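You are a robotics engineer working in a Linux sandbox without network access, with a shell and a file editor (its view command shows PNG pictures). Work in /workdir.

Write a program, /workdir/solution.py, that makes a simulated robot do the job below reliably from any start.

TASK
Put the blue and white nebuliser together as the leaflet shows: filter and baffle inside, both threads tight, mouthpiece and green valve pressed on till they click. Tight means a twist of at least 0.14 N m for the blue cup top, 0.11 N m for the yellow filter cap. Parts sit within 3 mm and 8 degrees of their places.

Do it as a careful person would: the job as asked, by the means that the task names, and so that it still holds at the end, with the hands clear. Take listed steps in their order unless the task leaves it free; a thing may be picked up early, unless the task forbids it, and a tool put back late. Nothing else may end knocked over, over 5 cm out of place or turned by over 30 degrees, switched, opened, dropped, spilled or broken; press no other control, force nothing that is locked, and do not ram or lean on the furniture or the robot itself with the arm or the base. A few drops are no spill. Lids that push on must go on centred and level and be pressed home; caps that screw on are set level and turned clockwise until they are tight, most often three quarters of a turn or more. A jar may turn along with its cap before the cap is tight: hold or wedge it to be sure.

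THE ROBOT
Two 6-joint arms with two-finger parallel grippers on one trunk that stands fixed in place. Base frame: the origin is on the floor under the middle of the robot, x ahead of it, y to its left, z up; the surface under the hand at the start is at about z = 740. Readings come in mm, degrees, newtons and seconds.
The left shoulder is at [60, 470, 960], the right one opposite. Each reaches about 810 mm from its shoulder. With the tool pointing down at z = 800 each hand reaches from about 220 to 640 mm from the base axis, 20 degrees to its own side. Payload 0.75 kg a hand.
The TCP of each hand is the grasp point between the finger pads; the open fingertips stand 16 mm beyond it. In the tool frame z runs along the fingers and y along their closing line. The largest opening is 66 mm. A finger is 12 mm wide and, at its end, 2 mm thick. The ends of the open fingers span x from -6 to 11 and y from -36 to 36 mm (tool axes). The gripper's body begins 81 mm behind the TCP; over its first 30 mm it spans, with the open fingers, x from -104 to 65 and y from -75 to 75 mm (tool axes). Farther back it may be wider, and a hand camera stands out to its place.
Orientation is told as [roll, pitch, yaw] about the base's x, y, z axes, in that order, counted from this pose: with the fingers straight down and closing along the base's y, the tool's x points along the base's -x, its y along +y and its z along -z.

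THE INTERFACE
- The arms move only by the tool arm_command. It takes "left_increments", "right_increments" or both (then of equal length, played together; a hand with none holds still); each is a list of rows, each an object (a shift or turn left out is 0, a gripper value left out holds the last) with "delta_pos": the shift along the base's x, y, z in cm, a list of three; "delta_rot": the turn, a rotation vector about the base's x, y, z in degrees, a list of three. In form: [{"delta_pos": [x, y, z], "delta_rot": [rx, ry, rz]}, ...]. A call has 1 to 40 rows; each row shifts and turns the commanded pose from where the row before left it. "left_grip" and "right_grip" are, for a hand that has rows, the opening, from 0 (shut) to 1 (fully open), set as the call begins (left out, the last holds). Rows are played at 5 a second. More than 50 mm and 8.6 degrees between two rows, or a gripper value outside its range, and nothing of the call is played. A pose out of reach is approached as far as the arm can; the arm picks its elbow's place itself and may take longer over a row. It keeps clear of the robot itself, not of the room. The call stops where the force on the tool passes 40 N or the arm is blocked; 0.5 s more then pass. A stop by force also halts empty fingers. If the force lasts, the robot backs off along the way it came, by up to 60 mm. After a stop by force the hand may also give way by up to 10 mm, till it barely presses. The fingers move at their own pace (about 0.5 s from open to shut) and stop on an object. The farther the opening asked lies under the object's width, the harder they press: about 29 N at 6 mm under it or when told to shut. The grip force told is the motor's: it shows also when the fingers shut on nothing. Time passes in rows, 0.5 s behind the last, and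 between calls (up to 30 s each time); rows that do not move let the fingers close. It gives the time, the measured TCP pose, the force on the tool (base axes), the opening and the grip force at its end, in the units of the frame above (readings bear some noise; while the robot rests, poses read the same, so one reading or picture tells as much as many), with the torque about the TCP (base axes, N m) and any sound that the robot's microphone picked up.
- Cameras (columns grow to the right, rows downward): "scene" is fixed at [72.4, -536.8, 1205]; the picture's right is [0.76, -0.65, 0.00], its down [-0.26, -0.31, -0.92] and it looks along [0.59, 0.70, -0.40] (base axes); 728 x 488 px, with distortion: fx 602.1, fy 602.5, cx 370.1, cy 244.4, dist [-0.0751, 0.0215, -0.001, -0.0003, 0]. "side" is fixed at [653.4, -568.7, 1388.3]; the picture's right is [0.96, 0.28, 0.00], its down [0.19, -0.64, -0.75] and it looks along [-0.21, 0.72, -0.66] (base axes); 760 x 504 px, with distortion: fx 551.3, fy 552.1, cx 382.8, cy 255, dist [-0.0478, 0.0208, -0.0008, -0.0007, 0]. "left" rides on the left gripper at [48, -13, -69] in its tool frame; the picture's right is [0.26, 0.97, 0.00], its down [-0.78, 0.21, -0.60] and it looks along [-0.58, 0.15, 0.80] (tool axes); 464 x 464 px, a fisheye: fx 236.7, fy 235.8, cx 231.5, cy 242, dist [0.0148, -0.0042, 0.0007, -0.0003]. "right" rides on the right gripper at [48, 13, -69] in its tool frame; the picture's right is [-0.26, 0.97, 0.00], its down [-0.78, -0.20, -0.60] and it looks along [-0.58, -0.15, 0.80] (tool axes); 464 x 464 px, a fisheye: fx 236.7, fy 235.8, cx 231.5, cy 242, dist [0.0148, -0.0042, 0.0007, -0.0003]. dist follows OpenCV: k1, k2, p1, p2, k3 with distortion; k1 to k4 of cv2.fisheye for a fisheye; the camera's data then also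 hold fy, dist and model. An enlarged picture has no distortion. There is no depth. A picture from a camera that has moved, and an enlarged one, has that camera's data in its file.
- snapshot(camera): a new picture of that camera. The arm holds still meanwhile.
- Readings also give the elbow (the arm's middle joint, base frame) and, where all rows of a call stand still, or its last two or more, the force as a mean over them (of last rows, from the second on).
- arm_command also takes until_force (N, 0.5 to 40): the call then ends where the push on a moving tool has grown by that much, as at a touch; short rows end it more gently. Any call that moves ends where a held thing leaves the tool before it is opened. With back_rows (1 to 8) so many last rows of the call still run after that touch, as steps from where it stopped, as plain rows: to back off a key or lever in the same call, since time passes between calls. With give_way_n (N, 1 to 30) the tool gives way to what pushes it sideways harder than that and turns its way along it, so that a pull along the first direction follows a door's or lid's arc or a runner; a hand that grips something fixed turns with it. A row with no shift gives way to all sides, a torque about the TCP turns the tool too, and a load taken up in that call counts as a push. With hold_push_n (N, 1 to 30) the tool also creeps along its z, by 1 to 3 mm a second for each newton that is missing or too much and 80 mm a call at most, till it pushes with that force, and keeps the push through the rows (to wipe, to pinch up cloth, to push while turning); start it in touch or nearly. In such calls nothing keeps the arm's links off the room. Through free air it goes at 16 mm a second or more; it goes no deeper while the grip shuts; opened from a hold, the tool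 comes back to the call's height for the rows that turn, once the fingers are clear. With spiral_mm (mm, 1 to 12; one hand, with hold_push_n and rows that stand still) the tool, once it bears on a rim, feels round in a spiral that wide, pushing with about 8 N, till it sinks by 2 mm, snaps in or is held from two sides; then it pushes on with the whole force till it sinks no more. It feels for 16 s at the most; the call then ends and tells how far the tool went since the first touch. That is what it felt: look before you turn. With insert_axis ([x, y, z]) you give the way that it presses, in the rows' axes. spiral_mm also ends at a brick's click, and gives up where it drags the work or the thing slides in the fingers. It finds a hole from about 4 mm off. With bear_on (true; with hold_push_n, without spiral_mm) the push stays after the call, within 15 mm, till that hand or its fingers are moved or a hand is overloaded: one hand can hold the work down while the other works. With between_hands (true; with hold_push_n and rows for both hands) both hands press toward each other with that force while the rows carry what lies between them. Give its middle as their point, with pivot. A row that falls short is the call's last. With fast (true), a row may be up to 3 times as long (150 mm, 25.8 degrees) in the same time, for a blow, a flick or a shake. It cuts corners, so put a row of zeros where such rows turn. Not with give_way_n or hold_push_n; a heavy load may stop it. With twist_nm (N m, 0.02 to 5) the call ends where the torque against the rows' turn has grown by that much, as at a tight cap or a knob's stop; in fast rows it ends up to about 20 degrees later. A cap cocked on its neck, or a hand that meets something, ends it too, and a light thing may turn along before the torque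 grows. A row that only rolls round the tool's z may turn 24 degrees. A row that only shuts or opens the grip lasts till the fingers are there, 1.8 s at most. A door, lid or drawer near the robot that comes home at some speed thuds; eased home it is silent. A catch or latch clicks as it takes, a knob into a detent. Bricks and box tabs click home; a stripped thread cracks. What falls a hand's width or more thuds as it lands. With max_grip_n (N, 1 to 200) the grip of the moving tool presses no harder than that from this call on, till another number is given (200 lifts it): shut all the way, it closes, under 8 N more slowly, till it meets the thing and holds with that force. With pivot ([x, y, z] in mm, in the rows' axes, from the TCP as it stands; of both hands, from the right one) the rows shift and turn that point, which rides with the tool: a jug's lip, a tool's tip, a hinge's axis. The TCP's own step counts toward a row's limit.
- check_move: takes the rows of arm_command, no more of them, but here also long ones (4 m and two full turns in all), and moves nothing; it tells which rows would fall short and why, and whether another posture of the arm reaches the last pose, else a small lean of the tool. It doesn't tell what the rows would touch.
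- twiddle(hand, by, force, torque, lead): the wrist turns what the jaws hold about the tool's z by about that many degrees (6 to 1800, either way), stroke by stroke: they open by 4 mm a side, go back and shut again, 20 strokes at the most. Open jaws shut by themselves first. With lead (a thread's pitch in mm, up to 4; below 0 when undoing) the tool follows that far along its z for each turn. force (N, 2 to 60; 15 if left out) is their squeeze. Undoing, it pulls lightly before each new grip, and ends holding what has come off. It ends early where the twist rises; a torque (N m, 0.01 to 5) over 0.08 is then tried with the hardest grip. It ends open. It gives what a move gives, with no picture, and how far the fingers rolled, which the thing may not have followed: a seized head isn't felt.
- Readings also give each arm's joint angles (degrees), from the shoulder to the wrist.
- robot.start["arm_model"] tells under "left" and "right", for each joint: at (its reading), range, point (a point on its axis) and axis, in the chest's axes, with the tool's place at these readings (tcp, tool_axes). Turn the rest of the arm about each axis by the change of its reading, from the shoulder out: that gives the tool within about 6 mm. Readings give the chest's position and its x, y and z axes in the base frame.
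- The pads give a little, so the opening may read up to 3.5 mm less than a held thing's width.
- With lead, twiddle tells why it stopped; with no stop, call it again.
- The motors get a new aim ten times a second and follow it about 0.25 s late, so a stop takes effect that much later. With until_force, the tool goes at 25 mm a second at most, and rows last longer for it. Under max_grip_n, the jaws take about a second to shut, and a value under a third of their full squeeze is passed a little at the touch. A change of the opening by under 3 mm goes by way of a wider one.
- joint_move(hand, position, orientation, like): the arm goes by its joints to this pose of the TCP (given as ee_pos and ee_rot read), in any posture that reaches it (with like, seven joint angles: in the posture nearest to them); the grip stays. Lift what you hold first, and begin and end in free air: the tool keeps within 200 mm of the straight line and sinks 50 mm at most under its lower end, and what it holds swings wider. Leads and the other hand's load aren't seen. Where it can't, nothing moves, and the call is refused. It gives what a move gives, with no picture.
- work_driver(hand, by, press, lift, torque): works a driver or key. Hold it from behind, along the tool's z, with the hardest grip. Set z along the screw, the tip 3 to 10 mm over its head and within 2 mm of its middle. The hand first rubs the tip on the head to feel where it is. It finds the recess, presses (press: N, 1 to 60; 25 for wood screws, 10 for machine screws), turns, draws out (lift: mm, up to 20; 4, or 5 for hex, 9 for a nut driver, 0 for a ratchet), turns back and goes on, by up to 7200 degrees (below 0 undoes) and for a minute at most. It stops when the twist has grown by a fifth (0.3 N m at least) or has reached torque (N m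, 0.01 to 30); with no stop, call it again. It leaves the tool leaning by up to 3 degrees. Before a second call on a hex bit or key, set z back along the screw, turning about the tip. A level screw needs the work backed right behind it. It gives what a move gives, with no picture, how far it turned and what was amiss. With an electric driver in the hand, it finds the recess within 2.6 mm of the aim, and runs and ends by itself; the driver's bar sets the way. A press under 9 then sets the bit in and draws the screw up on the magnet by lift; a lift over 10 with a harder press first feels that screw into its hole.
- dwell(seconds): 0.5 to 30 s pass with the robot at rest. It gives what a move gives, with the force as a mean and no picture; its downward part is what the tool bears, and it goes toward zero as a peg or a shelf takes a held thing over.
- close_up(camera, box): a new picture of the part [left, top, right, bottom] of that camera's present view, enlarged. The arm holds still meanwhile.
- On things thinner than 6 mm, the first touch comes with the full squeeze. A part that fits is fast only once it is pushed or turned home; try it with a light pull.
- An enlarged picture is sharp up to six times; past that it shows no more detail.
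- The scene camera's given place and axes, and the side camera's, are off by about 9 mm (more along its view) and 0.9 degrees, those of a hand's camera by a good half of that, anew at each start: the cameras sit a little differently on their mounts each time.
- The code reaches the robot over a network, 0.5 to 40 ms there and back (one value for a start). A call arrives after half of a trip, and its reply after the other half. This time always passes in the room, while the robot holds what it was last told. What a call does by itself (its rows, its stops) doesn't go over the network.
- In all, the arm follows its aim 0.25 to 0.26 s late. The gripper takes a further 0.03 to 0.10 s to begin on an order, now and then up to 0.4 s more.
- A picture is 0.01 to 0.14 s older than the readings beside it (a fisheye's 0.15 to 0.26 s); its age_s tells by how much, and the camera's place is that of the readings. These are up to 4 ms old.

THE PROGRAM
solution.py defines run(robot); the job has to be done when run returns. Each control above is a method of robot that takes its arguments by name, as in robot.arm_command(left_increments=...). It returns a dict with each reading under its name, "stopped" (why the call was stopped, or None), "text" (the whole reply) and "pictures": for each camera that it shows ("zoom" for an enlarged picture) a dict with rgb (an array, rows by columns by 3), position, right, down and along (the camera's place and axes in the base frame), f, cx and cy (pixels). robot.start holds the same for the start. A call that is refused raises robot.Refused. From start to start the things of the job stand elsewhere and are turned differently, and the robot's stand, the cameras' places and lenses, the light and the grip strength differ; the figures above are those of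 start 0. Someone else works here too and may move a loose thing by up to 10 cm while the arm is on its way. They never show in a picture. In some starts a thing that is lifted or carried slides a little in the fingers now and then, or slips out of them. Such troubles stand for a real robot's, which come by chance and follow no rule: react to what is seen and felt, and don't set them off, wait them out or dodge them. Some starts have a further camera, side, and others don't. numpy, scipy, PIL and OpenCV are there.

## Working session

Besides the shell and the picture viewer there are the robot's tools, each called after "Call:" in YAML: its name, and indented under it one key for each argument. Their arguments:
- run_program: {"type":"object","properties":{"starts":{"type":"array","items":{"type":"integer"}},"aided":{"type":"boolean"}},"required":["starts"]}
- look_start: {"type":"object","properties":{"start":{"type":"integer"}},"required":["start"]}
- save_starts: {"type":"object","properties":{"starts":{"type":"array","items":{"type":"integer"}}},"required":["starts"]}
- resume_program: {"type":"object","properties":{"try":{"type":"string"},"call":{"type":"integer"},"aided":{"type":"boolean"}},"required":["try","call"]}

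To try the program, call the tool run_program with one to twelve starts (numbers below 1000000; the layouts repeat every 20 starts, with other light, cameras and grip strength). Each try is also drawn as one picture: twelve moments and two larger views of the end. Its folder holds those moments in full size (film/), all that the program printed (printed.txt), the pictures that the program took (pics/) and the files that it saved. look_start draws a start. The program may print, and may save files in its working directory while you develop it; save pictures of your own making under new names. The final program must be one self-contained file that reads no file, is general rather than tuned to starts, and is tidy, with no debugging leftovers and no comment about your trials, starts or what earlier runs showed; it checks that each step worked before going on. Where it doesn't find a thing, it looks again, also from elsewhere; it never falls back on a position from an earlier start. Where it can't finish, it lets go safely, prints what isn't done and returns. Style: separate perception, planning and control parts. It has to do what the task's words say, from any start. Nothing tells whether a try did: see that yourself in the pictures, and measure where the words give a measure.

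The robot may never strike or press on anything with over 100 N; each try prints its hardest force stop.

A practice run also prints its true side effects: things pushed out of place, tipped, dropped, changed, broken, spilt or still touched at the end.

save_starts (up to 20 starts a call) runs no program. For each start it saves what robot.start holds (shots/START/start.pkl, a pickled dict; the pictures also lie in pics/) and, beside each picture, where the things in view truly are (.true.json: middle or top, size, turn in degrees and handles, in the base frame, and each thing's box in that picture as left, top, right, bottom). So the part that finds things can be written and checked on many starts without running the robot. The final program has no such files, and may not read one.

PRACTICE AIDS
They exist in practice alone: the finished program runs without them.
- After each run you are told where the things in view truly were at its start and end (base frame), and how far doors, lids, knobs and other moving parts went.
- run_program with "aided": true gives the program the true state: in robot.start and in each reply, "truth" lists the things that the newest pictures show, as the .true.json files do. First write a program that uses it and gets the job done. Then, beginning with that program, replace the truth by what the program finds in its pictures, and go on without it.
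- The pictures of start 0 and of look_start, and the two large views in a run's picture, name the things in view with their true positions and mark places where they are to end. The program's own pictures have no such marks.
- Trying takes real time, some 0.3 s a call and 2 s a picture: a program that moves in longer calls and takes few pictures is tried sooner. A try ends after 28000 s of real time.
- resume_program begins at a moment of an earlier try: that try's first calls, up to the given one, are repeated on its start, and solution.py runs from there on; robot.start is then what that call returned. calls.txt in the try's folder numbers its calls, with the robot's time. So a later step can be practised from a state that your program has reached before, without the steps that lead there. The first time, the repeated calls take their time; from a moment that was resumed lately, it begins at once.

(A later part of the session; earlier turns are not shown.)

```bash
        for _ in range(6):
            if np.linalg.norm(way_to_station(self.world)) < 17:
                return
            handle = choose_handle(self.world, self.arms['left'])
            self.drag(self.turn_to(handle.side), handle)
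        raise Trouble('the compressor does not follow')

    def drag(self, arm, handle):
        world = self.world

        def grasp():
            return reaching(arm, carry(world.pose('compressor'), handle.place), handle.point, spare=20)

        self.approach(arm, 'compressor', grasp, 70, 35, 50)
        if handle is not choose_handle(world, self.arms['left']):
            return
        arm.move(grasp() @ shift(z=-24), 6, opening=handle.loose)
        arm.move(grasp(), 5)
        way, hold = way_to_station(world), world.hold(arm, 'compressor')
        try:
            arm.grip(handle.fast)
            require(abs(arm.opening - handle.fast) > 5, 'the fingers have missed the compressor')
            arm.haul(shift(*min(np.linalg.norm(way), handle.longest) * unit(way)) @ arm.pose)
            if abs(arm.opening - handle.fast) > 5:
                world.put('compressor', standing('compressor', arm.pose @ hold))
        finally:
            arm.grip(handle.loose)
        arm.move(arm.pose @ shift(z=-45), 12)
        self.find(arm, 'compressor')

    # --- The parts ------------------------------------------------------------------------------------

    def hand_for(self, name):
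        """The hand that fits a part; draws the compressor back first if it has been moved away."""
        self.turn_to(PARTS[name].side)
        if 'cup' in self.loose and np.linalg.norm(way_to_station(self.world)) > 35:
            self.fetch_compressor()
        return self.turn_to(PARTS[name].side)

    def fit(self, name):
        arm = self.hand_for(name)
        self.pick(arm, name)
        self.set_on(arm, name)
        self.release(arm, name)

    def enclose(self, arm, name, grasp, point):
        """Puts the open fingers round a part, at the tool pose that grasp() gives."""
        over = tallness(name) - PARTS[name].grip
        self.approach(arm, name, grasp, over + 45, over + 8, PARTS[name].width + 22)
        arm.move(shift(z=7) @ grasp(), 6)
        arm.settle(grasp(), point, 0.8)

    def pick(self, arm, name):
        world, part, point = self.world, PARTS[name], (1.5, 0, TIP)

        def grasp():
            pose = world.pose(name)
            yaw = wrapped(yaw_of(pose) + 90) if name == 'mouthpiece' else None
            return reaching(arm, carry(pose, part.grip * UP), point, yaw, 110 - part.grip)

        if name not in world.parent:
            self.find(arm, name)
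        self.enclose(arm, name, grasp, point)
        hold = world.hold(arm, name)
        hold[1, 3] = 0      # the fingers centre it
        arm.grip(0)
        require(arm.holds(part.width), f'the {name} is not between the fingers')
        world.put(name, arm.pose @ hold, arm)
        self.source[name] = arm.joints, hold
        arm.rise(25, 5)

    def put_back(self, arm):
        """Stands the part that a hand holds where it was picked up."""
        world, name = self.world, self.world.held(arm)
        if not name:
            return
        try:
            require(arm.holds(PARTS[name].width), f'the {name} is no longer in the hand')
            joints, hold = self.source[name]
            goal = world.hand(arm, joints) @ hold @ inverse(world.hold(arm, name))
            arm.relax()
            arm.move(within_reach(arm, shift(z=30) @ arm.pose), 6)
            self.travel(arm, shift(z=30) @ goal)
            arm.move(shift(z=12) @ goal, 6)
            arm.settle(shift(z=7) @ goal, world.hold(arm, name)[:3, 3])
            Plunge(arm).sink(9)
        finally:
            world.forget(name)

    def set_on(self, arm, name):
        """Brings a held part to its place, and presses it home if it is to click."""
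        world, part = self.world, PARTS[name]
        goal = partial(entering, world, arm, name)
        high = 25 + max(tallness(part.onto) - part.entry, 0)
        arm.snaps = 0
        for _ in range(2):
            self.approach(arm, 'compressor', goal, high, 8)
            arm.settle(shift(z=2.5) @ goal(), world.hold(arm, name)[:3, 3])
            plunge = Plunge(arm)
            plunge.sink(self.height(name) - part.rest + 4)
            if part.clicks and self.height(name) < (part.entry + part.rest) / 2:
                for force in (12, 16, 20, 24):
                    plunge.press(force)
                    if arm.snaps:
                        break
            if arm.snaps if part.clicks else self.height(name) < part.rest + 2.5:
                return
            arm.relax()
            arm.rise(part.entry + high - self.height(name), 4)
        raise Trouble(f'the {name} does not go home')

    def release(self, arm, name):
        """Lets go of a part on its seat, and sees that it stays there."""
        world, part = self.world, PARTS[name]
        self.note_seated(name)
        arm.relax()
        arm.grip(part.width + 16)
        arm.rise(tallness(name) - part.grip + 25, 6)
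        if not arm.aim_known:
            arm.renew_aim()
        if name not in self.look(arm, [name]):
            try:
                self.find(arm, name)
            except Trouble:
                world.forget(name)
                raise
        if name in self.loose:
            self.loose.remove(name)

    def note_seated(self, name):
        world, part = self.world, PARTS[name]
        pose = seat(world, name, part.rest - PITCH * min(self.turned[name], part.thread) / 360)
        world.put(name, pose @ upright(CENTRE, yaw_of(world.pose(name)) - yaw_of(pose)), part.onto)
        if part.hides:
            world.forget(part.hides)

    # --- The threads ----------------------------------------------------------------------------------

    def screw(self, arm, name, yaw, stroke):
        """Turns a part that has been set on its thread till it is tight, in strokes that begin at this yaw."""
        world, part, point = self.world, PARTS[name], (0.8, 0, TIP)
        self.enclose(arm, name, lambda: tool_at(carry(world.pose(name), part.grip * UP), yaw, 0, point), point)
        start, joints, before, stalls = arm.pose, arm.joints, self.turned[name], 0
        arm.relax()
        while self.turned[name] < before + part.thread + 540:
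            arm.grip(0)
            require(arm.holds(part.width), f'the {name} is not between the fingers')
            angle, twist = arm.wring(stroke, TIGHT)
            self.turned[name] += max(angle, 5)
            stalls = stalls + 1 if twist > 0.8 * TIGHT else 0      # a weak grip slips before TIGHT is read
            if twist > TIGHT or stalls == 3:
                require(self.turned[name] > part.thread - 150, f'the {name} jams before it is down')
                return
            arm.grip(part.width + 12)
            sunk = PITCH * (min(self.turned[name], part.thread) - min(before, part.thread)) / 360
            arm.return_to(world.joints(arm, shift(z=-sunk) @ start, joints))
        raise Trouble(f'the {name} does not get tight')

    def tighten_cap(self):
        arm = self.hand_for('cap')
        self.screw(arm, 'cap', 140, 240)
        self.release(arm, 'cap')

    def tighten_top(self):
        """The cup turns freely in its holder, so one hand holds it while the other turns the top."""
        world, holder, turner = self.world, self.turn_to('left'), self.arms['right']
        self.travel(holder, shift(y=110, z=30) @ holder.pose, FULL_OPENING)
        self.travel(holder, shift(z=40) @ side_grasp(world.pose('cup')) @ shift(z=-130))
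        for back in (80, 35):
            holder.move(side_grasp(world.pose('cup')) @ shift(z=-back), 15)
            self.see(holder, 'top')
        holder.move(side_grasp(world.pose('cup')), 5)
        holder.relax()
        holder.grip(0)
        require(holder.holds(PARTS['cup'].width), 'the cup is not between the fingers')
        turner.move(tool_at(world.pose('top')[:3, 3] + (0, -130, 130), 107))
        self.screw(turner, 'top', 107, 46)
        self.note_seated('top')
        self.let_go(turner)
        self.park_one(turner)
        self.let_go(holder)
        self.see(holder, 'top')
        holder.move(shift(y=70, z=80) @ holder.pose)
        holder.move(tool_at((400, 170, 930)))


def run(robot):
    Job(robot).run()
E
python3 - <<'E'
def sub(f,a,b):
    s=open(f).read(); assert s.count(a)==1,(f,a,s.count(a)); open(f,'w').write(s.replace(a,b))
sub('src/a_geometry.py',"from contextlib import suppress\n","from contextlib import contextmanager, suppress\nfrom functools import partial\nfrom itertools import product\n")
sub('src/a_geometry.py','''    """A step did not work out."""
''','''    """A step did not work out."""


def require(condition, complaint):
    if not condition:
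        raise Trouble(complaint)
''')
sub('src/a_geometry.py','''def between(start''','''def distance(start, end):
    return np.linalg.norm(end[:3, 3] - start[:3, 3])


def between(start''')
sub('src/f_plan.py','''    distance = np.linalg.norm(carry(world.pose('compressor'), BY_HOLDER.place) - left.shoulder)
    return BY_HOLDER if distance < 722 else BY_SOCKET''','''    way = carry(world.pose('compressor'), BY_HOLDER.place) - left.shoulder
    return BY_HOLDER if np.linalg.norm(way) < 722 else BY_SOCKET''')
sub('src/b_shapes.py','''        size = np.linalg.norm(np.ptp(np.concatenate(self.hulls), axis=0)) if self.hulls else 1.0
''','''        self.bounds = np.percentile(np.concatenate(self.hulls), (0, 100), axis=0)
        size = np.linalg.norm(self.bounds[1] - self.bounds[0])
''')
f='src/e_control.py'
sub(f,"        self.snaps = 0\n","        self.shoulder = self.chain.points[1]\n        self.snaps = 0\n")
sub(f,"    def lose_aim(self):","""    def holds(self, width):
        return abs(self.opening + 1.5 - width) < 2.7      # the pads give a little

    def lose_aim(self):""")
sub(f,"""        for _ in range(4):
            left = gap(self.pose, goal)[:2]
            if not 4 < np.linalg.norm(left) < 45:
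                break
            lag = self.world.joints(self, shift(*left) @ self.pose, self.joints) - self.joints
""","""        for _ in range(3):
            rest = gap(self.pose, goal)[:2]
            if not 6 < np.linalg.norm(rest) < 45:
                break
            lag = self.world.joints(self, shift(*rest) @ self.pose, self.joints) - self.joints
""")
sub(f,"            log('         settle miss', miss, 'turn', gap(self.pose, goal)[3:])\n","")
sub(f,"""        log('      wring', (self.joints - start) @ roll, self.torque[2])
        return (self.joints - start) @ roll, self.torque[2] > torque
""","""        return (self.joints - start) @ roll, self.torque[2]
""")
sub(f,"        Tells how far the tool went round, and whether that ended with a twist of torque or more.","        Where it resists, the twist is raised to torque. Tells how far the tool went round, and the twist at the end.")
sub(f,"        log('         press %d' % force, gap(self.start, self.arm.pose), self.arm.force)\n","")
sub(f,"            log('         sink', gap(self.start, self.arm.pose), self.arm.force)\n","")
sub(f,"""    def grip(self, opening, **options):
        self.send([], 1, **{self.side + '_grip': min(opening / FULL_OPENING, 1.0)}, **options)
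""","""    def grip(self, opening):
        self.send([], 1, opening)
""")
sub(f,"""    def send(self, aims, rests=0, **options):
        \"\"\"Plays rows that lead the motors through these joint aims.\"\"\"
        rows = []
""","""    def send(self, aims, rests=0, opening=None, **options):
        \"\"\"Plays rows that lead the motors through these joint aims, and then some that stand still.\"\"\"
        if opening is not None:
            options[self.side + '_grip'] = float(min(opening / FULL_OPENING, 1))
        rows = []
""")
sub(f,"""    def move(self, goal, pace=30.0, opening=None, **options):
        if opening is not None:
            options[self.side + '_grip'] = min(opening / FULL_OPENING, 1.0)
        self.follow(self.line(goal, pace), **options)

    def rise(self, height, pace=12.0, **options):
        self.move(shift(z=height) @ self.pose, pace, **options)
""","""    def move(self, goal, pace=30.0, opening=None):
        self.follow(self.line(goal, pace), opening=opening)

    def rise(self, height, pace=12.0):
        self.move(shift(z=height) @ self.pose, pace)
""")
sub(f,"    def follow(self, path, learning=1.0, **options):","    def follow(self, path, learning=1.0, opening=None):")
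sub(f,"        self.send(self.aims(path), **options)","        self.send(self.aims(path), opening=opening)")
E
cat > dev/harness.py <<'E'
"""dev wrapper: logs calls, saves overlays, checkpoints"""
import sys,os,pickle,time,builtins,traceback,json
import numpy as np, cv2
import neb
from neb import *
np.set_printoptions(suppress=True,precision=1,linewidth=220)
NAMES={'nebuliser compressor':'compressor','white air filter':'filter','medicine cup':'cup','orange baffle':'baffle','yellow filter cap':'cap','blue cup top':'top','white mouthpiece':'mouthpiece','green valve cap':'valve'}
ECHO=[False]
def log(*a):
    if ECHO[0]: return builtins.print(*a)
    with open('log.txt','a') as f: builtins.print(*a,file=f)
def tell(*a):
    log('TROUBLE' if a[0].startswith(('Could','Not')) else 'END',*a); builtins.print(*a)
    if a[0].startswith('Could'): log(''.join('        | '+l.strip().split('\n')[0][-60:]+'\n' for l in traceback.format_tb(sys.exc_info()[2])[1:]).rstrip())
neb.print=tell
class Rob:
    def __init__(s,r): s.r=r; s.start=r.start; s.Refused=r.Refused; s.n=0; s.L=[('start',{},r.start)]; s.truth={}; s.t=0
    def __getattr__(s,n):
        def f(**k):
            r=getattr(s.r,n)(**k); s.n+=1; s.L.append((n,k,r))
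            for t in r.get('truth') or []:
                if t['name'] in NAMES: s.truth[NAMES[t['name']]]=t
            if 'left_ee_pos' in r:
                s.t=r['t']; h=k.get('hand') or ('left' if 'left_increments' in k else 'right')
                extra=[l[:200] for l in r['text'].split('\n') if l and not any(l.startswith(p) for p in ('t:','left_','right_','chest','left joints','right joints','truth'))]
                opts={a:(round(b,2) if isinstance(b,float) else b) for a,b in k.items() if 'increments' not in a and n=='arm_command'}
                log('  #%d %.1f %s %s'%(s.n,r['t'],h[0],n if n!='arm_command' else len(k[h+'_increments'])),r[h+'_ee_pos'],r[h+'_ee_rot'],'F',r[h+'_wrist_force'],'T',r[h+'_torque'],'w',r[h+'_gripper_width'],r[h+'_grip_force'],opts or '',extra or '')
            return r
        return f
def tpose(n,t):
    p=upright((*t['centre'][:2],t['foot_top_z'][0]),t['yaw'])
    return p@shift(y=17) if n=='mouthpiece' else p
def overlay(sight,up=2):
    v=sight.view; im=cv2.resize(v.rgb,None,fx=up,fy=up,interpolation=cv2.INTER_CUBIC); cam=inverse(sight.camera())
    for n,o in sight.outlines.items():
        if n not in sight.world.parent or not len(o.edges): continue
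        uv=(v.project(carry(cam@sight.world.pose(n),o.edges[:,POINT]))+.5)*up-.5
        for p,c,k in zip(uv,o.trust,o.edges[:,KEY]):
            cv2.circle(im,(int(p[0]*8),int(p[1]*8)),7,((0,255,0) if k.any() else (0,255,255)) if c>.4 else (255,0,0),-1,cv2.LINE_AA,3)
    return im
def wrap(cls,name):
    def deco(g):
        f=getattr(cls,name); setattr(cls,name,lambda *a,**k:g(f,*a,**k))
    return deco
@wrap(Sight,'trial')
def _(f,s,names,far):
    r=f(s,names,far)
    if not hasattr(s,'outlines'): s.outlines={}
    if getattr(s,'cands',None) is None: s.outlines.update(r[0])
    else: s.cands.append('%.2f'%r[0][names[0]].score)
    return r
@wrap(Sight,'fit')
def _(f,s,names,far=30):
    if getattr(s,'cands',None) is not None: log('        candidates',names,*s.cands[:20]); s.cands=None
    return f(s,names,far)
@wrap(Sight,'fit_best')
def _(f,s,name,poses,parent=None):
    s.cands=[]; f(s,name,poses,parent)
    if s.cands is not None: log('        candidates',name,'NONE',*s.cands[:20]); s.cands=None
    if parent: log('NOTE sought in hand',name,name in s.seen)
@wrap(Sight,'update')
def _(f,S,wanted,radius):
    t0=time.process_time(); S.outlines={}; seen=f(S,wanted,radius); arm=S.arm; R=arm.robot; W=S.world
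    os.makedirs('ov',exist_ok=True); cv2.imwrite('ov/%03d.jpg'%R.n,overlay(S)[...,::-1],[cv2.IMWRITE_JPEG_QUALITY,92])
    log('LOOK #%d %s %s %.1fs'%(R.n,arm.side,tuple(wanted),time.process_time()-t0),'err',W.mean[W.slots[arm.side]])
    for n,o in S.outlines.items():
        if o.shown<.1 or n not in W.parent: continue
        p=W.pose(n); t=R.truth.get(n); par=W.parent[n]
        rel=inverse(W.pose(par))@p
        log('     %s%-10s sh %.2f sc %.2f'%('+' if n in seen else '-',n,o.shown,o.score),p[:3,3],'yaw %.1f'%yaw_of(p),
            ('in %s %s tilt %s'%(getattr(par,'side',par),rel[:3,3],np.degrees(rel[:2,2])) if par is not None else ''),
            ('TRUE %s yaw %s tilt %s'%(tpose(n,t)[:3,3],t['yaw'],t.get('tilt')) if t else ''))
    return seen
@wrap(Arm,'settle')
def _(f,s,goal,point,*a):
    n=s.robot.n; f(s,goal,point,*a); log('         settled in',s.robot.n-n,'miss',carry(goal,point)-carry(s.pose,point),'turn',gap(s.pose,goal)[3:])
@wrap(Arm,'wring')
def _(f,s,*a):
    r=f(s,*a); log('      wring %.0f %.2f'%r); return r
@wrap(Job,'screw')
def _(f,s,arm,name,*a):
    f(s,arm,name,*a); log('      TIGHT after %d, %.2f'%(s.turned[name],arm.torque[2]))
@wrap(Plunge,'sink')
def _(f,s,d):
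    f(s,d); W=s.arm.world; n=W.held(s.arm); rel=inverse(seat(W,n))@W.pose(n); log('       sunk',n,rel[:3,3],'tilt',np.degrees(rel[:2,2]),'went',gap(s.start,s.arm.pose)[:3])
@wrap(neb,'fit_mount')
def _(f,*a):
    r=f(*a); log('mount score %.2f'%r[1]); return r
@wrap(Job,'attempt')
def _(f,s,title,step):
    R=s.arms['left'].robot; s.k=getattr(s,'k',0)+1
    if s.k<=getattr(s,'skip',0): return True
    ok=f(s,title,step)
    if ok:
        keep=s.failures; s.failures=None
        for a in s.arms.values(): a.robot=None
        pickle.dump((R.n,s),open('ck_%02d.pkl'%s.k,'wb')); s.failures=keep
        for a in s.arms.values(): a.robot=R
        log('CHECKPOINT','%02d'%s.k,R.n)
    return ok
def launch(robot,body=None,ck=None):
    R=Rob(robot)
    try:
        if ck:
            R.n,job=pickle.load(open(ck,'rb')); job.failures=Trouble,robot.Refused; job.skip=job.k; job.k=0
            for a in job.arms.values(): a.robot=R
        else: job=Job(R)
        body(job) if body else job.run()
    except Exception: log(traceback.format_exc()); builtins.print(traceback.format_exc().strip().split('\n')[-1][:150])
    finally: pickle.dump(R.L,open('log.pkl','wb'))
E
sh dev/build.sh; cat > /tmp/t.py <<'E'
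import sys,pickle; sys.path.insert(0,'/workdir/dev')
from harness import *
ECHO[0]=True
import os; os.chdir('/tmp')
L=pickle.load(open('/workdir/runs/037_start17/log.pkl','rb'))
class R: start=L[0][2]; n=0; truth={}; Refused=KeyError
job=Job(R); arm=job.arms['right']; W=job.world
def view(n):
    k=n
    while 'left_ee_pos' not in L[k][2]: k-=1
    arm.note(L[k][2]); R.n=n; return View(L[n][2]['pictures']['right'])
arm.mount,sc=neb.fit_mount([(view(11),arm.opening),(view(14),arm.opening)],arm.mount)
for n,w in ((41,['compressor']),(44,['filter','cap']),(47,['filter']),(50,['filter'])):
    v=view(n); Sight(W,arm,v).update(w,260 if n<45 else 120)
arm.note(L[53][2]); hold=W.hold(arm,'filter'); print(hold[:3,3]); hold[:3,3]=(4.8,1.6,31); W.put('filter',arm.pose@hold,arm)
for n in (62,65,78): v=view(n); Sight(W,arm,v).update(['compressor'],120)
E
python3 /tmp/t.py 2>&1 | cut -c1-170
```

```text
mount score 0.94
        candidates ['compressor'] 0.86
LOOK #41 right ('compressor',) 1.3s err [ 0.1 -0.1  0.  -4.3  1.9  0.  -0.1  0.1  0.5  0.   0.  -0.   0.  -0.  -0. ]
     +compressor sh 0.90 sc 0.86 [340.6 -43.4 739.9] yaw -89.1  
        candidates ['filter'] 0.94
        candidates ['cap'] 0.85
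LOOK #44 right ('filter', 'cap') 1.5s err [ 0.1 -0.   0.  -4.4  1.8 -0.3 -0.1  0.1  0.6  0.   0.   0.   0.  -0.  -0. ]
     +filter     sh 1.00 sc 0.94 [ 496.  -221.7  744. ] yaw 0.0  
     +cap        sh 1.00 sc 0.85 [ 576.  -221.4  744.3] yaw -0.0  
        candidates ['filter'] 0.88
LOOK #47 right ('filter',) 0.4s err [ 0.1  0.1  0.2 -4.4  1.4 -1.6 -0.1  0.1  1.7  0.2  0.2  0.2 -0.   0.  -0. ]
     +filter     sh 1.00 sc 0.88 [ 501.7 -222.2  744.1] yaw -0.0  
     +cap        sh 0.48 sc 0.88 [ 577.2 -221.4  744.7] yaw -0.0  
LOOK #50 right ('filter',) 0.2s err [ 0.2  0.2  0.3 -4.6  1.2 -1.8 -0.2  0.1  2.6  0.3  0.3  0.2  0.   0.  -0. ]
     +filter     sh 1.00 sc 0.73 [ 502.7 -222.6  744.5] yaw -0.0  
     +cap        sh 0.56 sc 0.75 [ 578.3 -221.6  744.5] yaw -0.0  
[-1.2 -1.4 28.1]
        candidates ['filter'] 0.17 0.13 0.14 0.30 0.38 0.68 0.21 0.47 0.40 0.12 0.06 0.43 0.47 0.62 0.12 0.60 0.30 0.23 0.38 0.42
NOTE sought in hand filter True
LOOK #62 right ('compressor',) 3.0s err [-0.2  0.4  0.  -4.9  0.8 -0.6 -0.4  0.2  1.7  0.3  0.1  0.9  0.  -0.2  0. ]
     +compressor sh 0.77 sc 0.87 [347.9 -42.4 739.7] yaw -88.5  
     +filter     sh 0.97 sc 0.69 [347.1 -93.9 825.5] yaw -11.8 in right [10.8  2.4 39.7] tilt [11.5  1.7] 
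LOOK #65 right ('compressor',) 0.2s err [-0.2  0.4 -0.1 -5.3  0.4  0.1 -0.5  0.2  1.4  0.3  0.2  0.5  0.  -0.2 -0. ]
     +compressor sh 0.71 sc 0.89 [351.1 -41.7 739.9] yaw -89.2  
     +filter     sh 0.96 sc 0.67 [353.5 -91.9 812.9] yaw -12.2 in right [12.4  2.5 40. ] tilt [11.5  3.5] 
        candidates ['filter'] 0.52 0.58 0.57 0.47 0.36 0.49 0.61 0.58 0.36 0.40 0.73 0.48 0.05 0.35 0.60 0.31 0.64 0.50 0.02 0.04
NOTE sought in hand filter True
LOOK #78 right ('compressor',) 2.8s err [-0.2  0.4 -0.1 -5.5  0.3  0.6 -0.5  0.2  1.4  0.   0.   0.3  0.1 -0.1 -0. ]
     +compressor sh 0.70 sc 0.85 [352.6 -41.6 739.9] yaw -89.6  
     +filter     sh 0.95 sc 0.73 [352.6 -93.  820.6] yaw -12.7 in right [13.4  2.  31.3] tilt [11.6  2.8] 
```

```bash
cd /workdir; wc -l src/*.py dev/harness.py; cat src/a_geometry.py src/b_shapes.py
```

```text
  103 src/a_geometry.py
  235 src/b_shapes.py
  200 src/c_vision.py
  203 src/d_world.py
  275 src/e_control.py
  165 src/f_plan.py
  336 src/g_job.py
  110 dev/harness.py
 1627 total
"""Puts the nebuliser together, step by step as its leaflet shows.

The hand cameras do all the seeing. Outlines of the known shapes are fitted to their pictures, which tells
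both where the things are and how far the hands really lie from their readings.
Lengths are in mm, angles in degrees, forces in N; poses are 4 x 4 matrices.
"""
from contextlib import contextmanager, suppress
from functools import partial
from itertools import product
from typing import NamedTuple

import cv2
import numpy as np
from scipy.spatial import ConvexHull
from scipy.spatial.transform import Rotation

UP = np.array([0.0, 0.0, 1.0])
TOOL_DOWN = np.diag([-1.0, 1.0, -1.0])
TABLE = 740.0
TRAY_FLOOR = 4.0


class Trouble(Exception):
    """A step did not work out."""


def require(condition, complaint):
    if not condition:
        raise Trouble(complaint)


# ======================================================================================================
# Geometry
# ======================================================================================================

def unit(v):
    return v / (np.linalg.norm(v, axis=-1, keepdims=True) + 1e-12)


def turn(vector):
    """The rotation matrix of a rotation vector."""
    return cv2.Rodrigues(np.radians(np.array(vector, float)))[0]


def turn_vector(matrix):
    return Rotation.from_matrix(matrix).as_rotvec(degrees=True)


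def frame(rotation=np.eye(3), origin=(0, 0, 0)):
    pose = np.eye(4)
    pose[:3, :3], pose[:3, 3] = rotation, origin
    return pose


def frame_of_axes(axes, origin):
    u, _, v = np.linalg.svd(np.array(axes, float).T)
    return frame(u @ v, origin)


def shift(x=0.0, y=0.0, z=0.0):
    return frame(origin=(x, y, z))


def upright(origin, yaw=0.0):
    return frame(turn(yaw * UP), origin)


def yaw_of(pose):
    """How far the y axis of a pose is turned about the vertical."""
    return np.degrees(np.arctan2(-pose[0, 1], pose[1, 1]))


def wrapped(angle):
    return (angle + 180) % 360 - 180


def inverse(pose):
    return frame(pose[:3, :3].T, -pose[:3, :3].T @ pose[:3, 3])


def carry(pose, points):
    return np.asarray(points, float) @ pose[:3, :3].T + pose[:3, 3]


def nudge(change):
    """The pose of a shift and a rotation vector."""
    return frame(turn(change[3:6]), change[:3])


def gap(start, end):
    """Shift and rotation vector from one pose to another, in the axes that both are given in."""
    return np.r_[end[:3, 3] - start[:3, 3], turn_vector(end[:3, :3] @ start[:3, :3].T)]


def distance(start, end):
    return np.linalg.norm(end[:3, 3] - start[:3, 3])


def between(start, end, share):
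    step = share * gap(start, end)
    return frame(turn(step[3:]) @ start[:3, :3], start[:3, 3] + step[:3])


# ======================================================================================================
# Perception: the shapes of things
# ======================================================================================================

# How a thing differs from what lies behind it, as (brighter, redder than blue, greener).
CONTRAST = {'any': (0, 0, 0), 'white': (1, -0.2, 0), 'dark': (-1, 0, 0), 'blue': (0, -1, 0),
            'yellow': (0, 0.7, 0.7), 'orange': (0, 1, -0.3), 'green': (0, 0, 1), 'clear': (0.2, -0.8, 1)}

# The columns of a table of edge points.
POINT, TANGENT, NORMAL, KEY, LENGTH = slice(0, 3), slice(3, 6), slice(6, 9), slice(9, 12), 12


def contrast(colour):
    return unit(np.array(CONTRAST[colour], float))


def edge_table(points, tangent, normal, key, length):
    edges = np.empty((len(points), 13))
    edges[:, POINT], edges[:, TANGENT], edges[:, NORMAL] = points, tangent, normal
    edges[:, KEY], edges[:, LENGTH] = key, length
    return edges


def perimeter(core, radius):
    """Samples round a rectangle with rounded corners: centre, outward way, straight length and arc."""
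    count = int(np.clip(0.9 * radius, 7, 16))
    corners = np.array([(1, 1), (-1, 1), (-1, -1), (1, -1), (1, 1)]) * core
    rows = []
    for quarter, (here, following) in enumerate(zip(corners, corners[1:])):
        for angle in (quarter + (np.arange(count) + 0.5) / count) * np.pi / 2:
            rows.append([*here, 0, np.cos(angle), np.sin(angle), 0, 0, np.pi / 2 / count])
        length, angle = np.linalg.norm(following - here), (quarter + 1) * np.pi / 2
        steps = int(np.ceil(length / 4))
        for step in range(steps):
            centre = here + (step + 0.5) / steps * (following - here)
            rows.append([*centre, 0, np.cos(angle), np.sin(angle), 0, length / steps, 0])
    rows = np.array(rows)
    return rows[:, :3], rows[:, 3:6], rows[:, 6], rows[:, 7]


class Lathe:
    """A profile of (radius, height, sharpness of the crease) swept round an axis or a rectangular core."""

    def __init__(self, profile, colour, at=(0, 0, 0), core=(0, 0)):
        self.r, self.z, self.crease = np.array(profile, float).T
        self.at, self.core, self.key = np.array(at, float), np.array(core, float), contrast(colour)
        self.normal = unit(np.c_[np.diff(self.z), -np.diff(self.r)])
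        self.centre, self.out, self.straight, self.arc = perimeter(self.core, self.r.max())
        self.hulls = [np.r_[self.ring(i), self.ring(i + 1)] for i in np.flatnonzero(self.normal[:, 0] > 0.01)]
        self.bottom = self.z.min() - 0.5
        section = np.zeros((int(10 * np.ptp(self.z)) + 12, int(10 * self.r.max()) + 8), np.uint8)
        corners = np.c_[np.where(self.r > 0, 10 * self.r, -5), 10 * (self.z - self.bottom)]
        cv2.fillPoly(section, [np.round(corners).astype(np.int32)], 1)
        self.section = cv2.erode(section, np.ones((5, 5), np.uint8))

    def ring(self, i):
        return self.at + self.centre + self.r[i] * self.out + self.z[i] * UP

    def contains(self, points):
        points = points - self.at
        beyond = np.maximum(np.abs(points[..., :2]) - self.core, 0)
        row = np.clip(10 * (points[..., 2] - self.bottom), 0, self.section.shape[0] - 1)
        column = np.minimum(10 * np.hypot(beyond[..., 0], beyond[..., 1]), self.section.shape[1] - 1)
        return self.section[row.astype(int), column.astype(int)] > 0

    def edges(self, eye):
        return [*self.rims(eye - self.at), *self.flanks(eye - self.at)]

    def rims(self, eye):
        reach = ((eye - self.centre) * self.out).sum(1)
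        facing = [nr * (reach - self.r[i]) + nz * (eye[2] - self.z[i]) > 0
                  for i, (nr, nz) in enumerate(self.normal)]
        for i in range(1, len(self.r) - 1):
            below, above = self.normal[i - 1], self.normal[i]
            convex = below[0] * above[1] > below[1] * above[0]
            normal = (below + above)[0] * self.out + (below + above)[1] * UP
            length = self.straight + self.r[i] * self.arc
            for chosen, key, weight in (((facing[i - 1] != facing[i]) & convex, self.key, 1),
                                        (facing[i - 1] & facing[i], 0, self.crease[i])):
                if weight and chosen.any():
                    yield edge_table(self.ring(i), np.cross(UP, self.out), normal, key, weight * length)[chosen]

    def flanks(self, eye):
        for signs in [(1, 1), (1, -1), (-1, 1), (-1, -1)] if self.core.any() else [(0, 0)]:
            axis = np.r_[self.core * signs, 0]
            x, y, height = eye - axis
            for i in np.flatnonzero(self.normal[:, 0] > 0.05):
                nr, nz = self.normal[i]
                cosine = (self.r[i] - nz * (height - self.z[i]) / nr) / (np.hypot(x, y) + 1e-9)
                if abs(cosine) >= 1:
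                    continue
                dr, dz = self.r[i + 1] - self.r[i], self.z[i + 1] - self.z[i]
                count = int(np.ceil(np.hypot(dr, dz) / 1.5))
                share = (np.arange(count) + 0.5) / count
                for angle in np.arctan2(y, x) + np.arccos(cosine) * np.array([1, -1]):
                    out = np.array([np.cos(angle), np.sin(angle), 0])
                    if (out[:2] * signs >= 0).all():
                        points = np.outer(self.r[i] + share * dr, out) + np.outer(self.z[i] + share * dz, UP)
                        yield edge_table(self.at + axis + points, unit(dr * out + dz * UP), nr * out + nz * UP,
                                         self.key, np.hypot(dr, dz) / count)


class Border:
    """A closed line where a colour ends: inside it (side 1), outside it (side -1) or, on a wall, below it."""
    hulls = ()

    def __init__(self, radius, at, colour, side=1, core=(0, 0), wall=False):
        centre, out, straight, arc = perimeter(np.array(core, float), radius)
        self.facing = out if wall else UP
        self.table = edge_table(centre + radius * out + at, np.cross(UP, out), UP if wall else side * out,
                                contrast(colour), straight + radius * arc)

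    def contains(self, points):
        return False

    def edges(self, eye):
        return [self.table[(unit(eye - self.table[:, POINT]) * self.facing).sum(1) > 0.2]]


class Block:
    """The convex hull of some corners; keep picks the points of its outline that are real edges."""

    def __init__(self, corners, colour, keep=None):
        self.corners, self.key, self.keep = np.array(corners, float), contrast(colour), keep
        hull = ConvexHull(self.corners)
        self.planes = hull.equations
        self.sides = [(*(set(hull.simplices[f]) & set(hull.simplices[g])), f, g)
                      for f, neighbours in enumerate(hull.neighbors) for g in neighbours if f < g]
        self.hulls = [np.concatenate([np.linspace(*self.corners[[a, b]], 5) for a, b, _, _ in self.sides])]

    def contains(self, points):
        return (points @ self.planes[:, :3].T + self.planes[:, 3]).max(-1) < -0.25

    def edges(self, eye):
        facing = self.planes[:, :3] @ eye + self.planes[:, 3] > 0
        tables = []
        for a, b, f, g in self.sides:
            if facing[f] != facing[g]:
                along = self.corners[b] - self.corners[a]
                count = int(np.ceil(np.linalg.norm(along)))
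                points = self.corners[a] + np.outer((np.arange(count) + 0.5) / count, along)
                table = edge_table(points, unit(along), self.planes[f, :3] + self.planes[g, :3], self.key,
                                   np.linalg.norm(along) / count)
                tables.append(table[self.keep(points)] if self.keep else table)
        return tables


class Shape:
    """Pieces that make up one rigid thing, with the origin in the middle of its foot."""

    def __init__(self, *pieces):
        self.pieces = pieces
        self.hulls = [hull for piece in pieces for hull in piece.hulls]
        self.bounds = np.percentile(np.concatenate(self.hulls), (0, 100), axis=0)
        size = np.linalg.norm(self.bounds[1] - self.bounds[0])
        self.depths = 0.6 * 1.15 ** np.arange(np.log(size / 0.6) / np.log(1.15))

    def hit(self, origins, ways, pieces):
        points = origins[:, None] + ways[:, None] * self.depths[:, None]
        inside = np.zeros(points.shape[:2], bool)
        for piece in pieces:
            inside |= piece.contains(points)
        return inside.any(1)

    def edges(self, eye):
        """The edges that show from eye. One with the thing itself behind it has no known contrast."""
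        tables = [np.zeros((0, 13))]
        for piece in self.pieces:
            edges = np.concatenate([tables[0], *piece.edges(eye)])
            edges = edges[~self.hit(edges[:, POINT], unit(eye - edges[:, POINT]), self.pieces)]
            sight = unit(edges[:, POINT] - eye)
            edges[:, NORMAL] = unit(edges[:, NORMAL] - sight * (edges[:, NORMAL] * sight).sum(1, keepdims=True))
            alike = [other for other in self.pieces if other.hulls and piece.hulls and (other.key == piece.key).all()]
            inner = self.hit(edges[:, POINT] + 0.4 * edges[:, NORMAL], sight, alike) & edges[:, KEY].any(1)
            edges[inner, KEY] = 0
            edges[inner, LENGTH] *= 0.5
            tables.append(edges)
        return np.concatenate(tables)


def spout_pieces():
    sections = [(-8, 23, 10, 9), (-22, 24, 10.3, 8), (-39, 26.5, 12.6, 6), (-47, 27.5, 12.5, 5)]
    angle = np.linspace(0, 2 * np.pi, 16, endpoint=False)
    ovals = [np.c_[wide * np.cos(angle), np.full(16, y), z + high * np.sin(angle)] for y, z, wide, high in sections]
    joins = [y for y, *_ in sections[:-1]]
    return [Block(np.r_[a, b], 'white', lambda points: abs(points[:, 1:2] - joins).min(1) > 0.1)
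            for a, b in zip(ovals, ovals[1:])]


def finger_shape(side):
    """A finger in the tool's axes, with its tip on the plane y = 0."""
    tip = [(9.5, 0, 15), (-0.5, 0, 15), (9.35, 1.8, 15), (0.2, 1.8, 15),
           (19.5, 5.5, -41), (-20.7, 5.5, -41), (20.2, 26.5, -41), (1.5, 21, -41)]
    knuckle = [(x, y, z) for z, xs, ys in ((-38, (-21, 21), (6, 28)), (-52, (-26, 30), (7, 45)),
                                           (-70, (-26, 31), (7, 45))) for x in xs for y in ys]
    return Shape(Block(np.array(tip) * (1, side, 1), 'dark', lambda points: points[:, 2] > -25),
                 Block(np.array(knuckle) * (1, side, 1), 'dark', lambda points: np.zeros(len(points), bool)))


# The compressor's axes: x runs to the filter's end, y from the button's side to the back.
DECK = 62.0
HALF_DEPTH = 57.5
SOCKET_AT = np.array([50.0, 8.0, 0.0])
HOLDER_AT = np.array([-38.0, 8.0, 0.0])
SOCKET = [(8.7, 62, 0), (11.9, 62, 0), (11.9, 71.7, 0), (10.7, 73, 0), (8.7, 73, 1), (8.7, 62, 0)]
HOUSING = [(0, 0, 0), (22.2, 0, 0), (23.4, 0.8, 0), (23.4, 13, 0), (23, 13.1, 0), (23, 60.2, 1), (21.8, 62, 0),
           (0, 62, 0)]
PROFILES = {
    'filter': ('white', [(0, 0, 0), (6.9, 0, 0), (8, 1.1, 0), (8, 22.8, 0.5), (6.9, 24, 0), (0, 24, 0)]),
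    'cap': ('yellow', [(0, 23, 0), (13, 23, 0), (13, 0, 0), (15.2, 0, 0), (15.9, 0.7, 0), (15.9, 23.7, 0.5),
                       (14.1, 27, 0.5), (0, 27, 0)]),
    'cup': ('clear', [(0, 0, 0), (12.5, 0, 0), (13.4, 1, 0), (13.4, 19, 0), (20.4, 27.5, 0), (20.4, 51.8, 0.5),
                      (17.4, 51.8, 0), (17.2, 61.1, 0), (16.4, 62, 0), (15.5, 62, 0.5), (15.5, 27, 0), (0, 27, 0)]),
    'baffle': ('orange', [(0, 0, 0), (7.3, 0, 0), (7.3, 19.6, 0), (10.4, 22.1, 0), (10.4, 23.9, 0), (4.9, 28, 0),
                          (4.9, 48.7, 0.3), (4, 50, 0.3), (0, 50, 0)]),
    'top': ('blue', [(6.8, 26, 0), (18, 11, 0), (18, 0, 0), (21.4, 0, 0), (22.4, 0.8, 0), (22.4, 12.8, 0.3),
                     (20.5, 17.3, 0), (17.2, 20.5, 0), (12.4, 24.3, 0), (12.5, 28, 0.5), (9.4, 28, 0),
                     (9.4, 38.8, 0.3), (8.4, 40, 0), (6.8, 40, 1), (6.8, 26, 0)]),
    'mouthpiece': ('white', [(0, 0, 0), (12.3, 0, 0), (13, 0.6, 0), (13, 33.5, 0.5), (7, 34, 0), (7, 41.8, 0.3),
                             (5.9, 43, 0), (0, 43, 0)]),
    'valve': ('green', [(0, 0, 0), (10.4, 0, 0), (10.9, 0.5, 0), (10.9, 14.4, 0.5), (9.5, 16, 0.5), (0, 16, 0)]),
}

# Every thing has a round piece, by which it is sought.
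ROUND = {name: Shape(Lathe(profile, colour)) for name, (colour, profile) in PROFILES.items()}
SHAPES = dict(ROUND)
SHAPES['mouthpiece'] = Shape(*ROUND['mouthpiece'].pieces, *spout_pieces())
SHAPES['compressor'] = Shape(Lathe(HOUSING, 'any', core=(62, 34.5)), Lathe(SOCKET, 'blue', SOCKET_AT),
                             Border(18.3, HOLDER_AT + DECK * UP, 'blue'),
                             Border(15.6, HOLDER_AT + DECK * UP, 'blue', side=-1),
                             Border(23.4, 13.1 * UP, 'blue', core=(62, 34.5), wall=True))
ROUND['compressor'] = Shape(Lathe(SOCKET, 'blue'))
FINGERS = {side: finger_shape(side) for side in (1, -1)}
```

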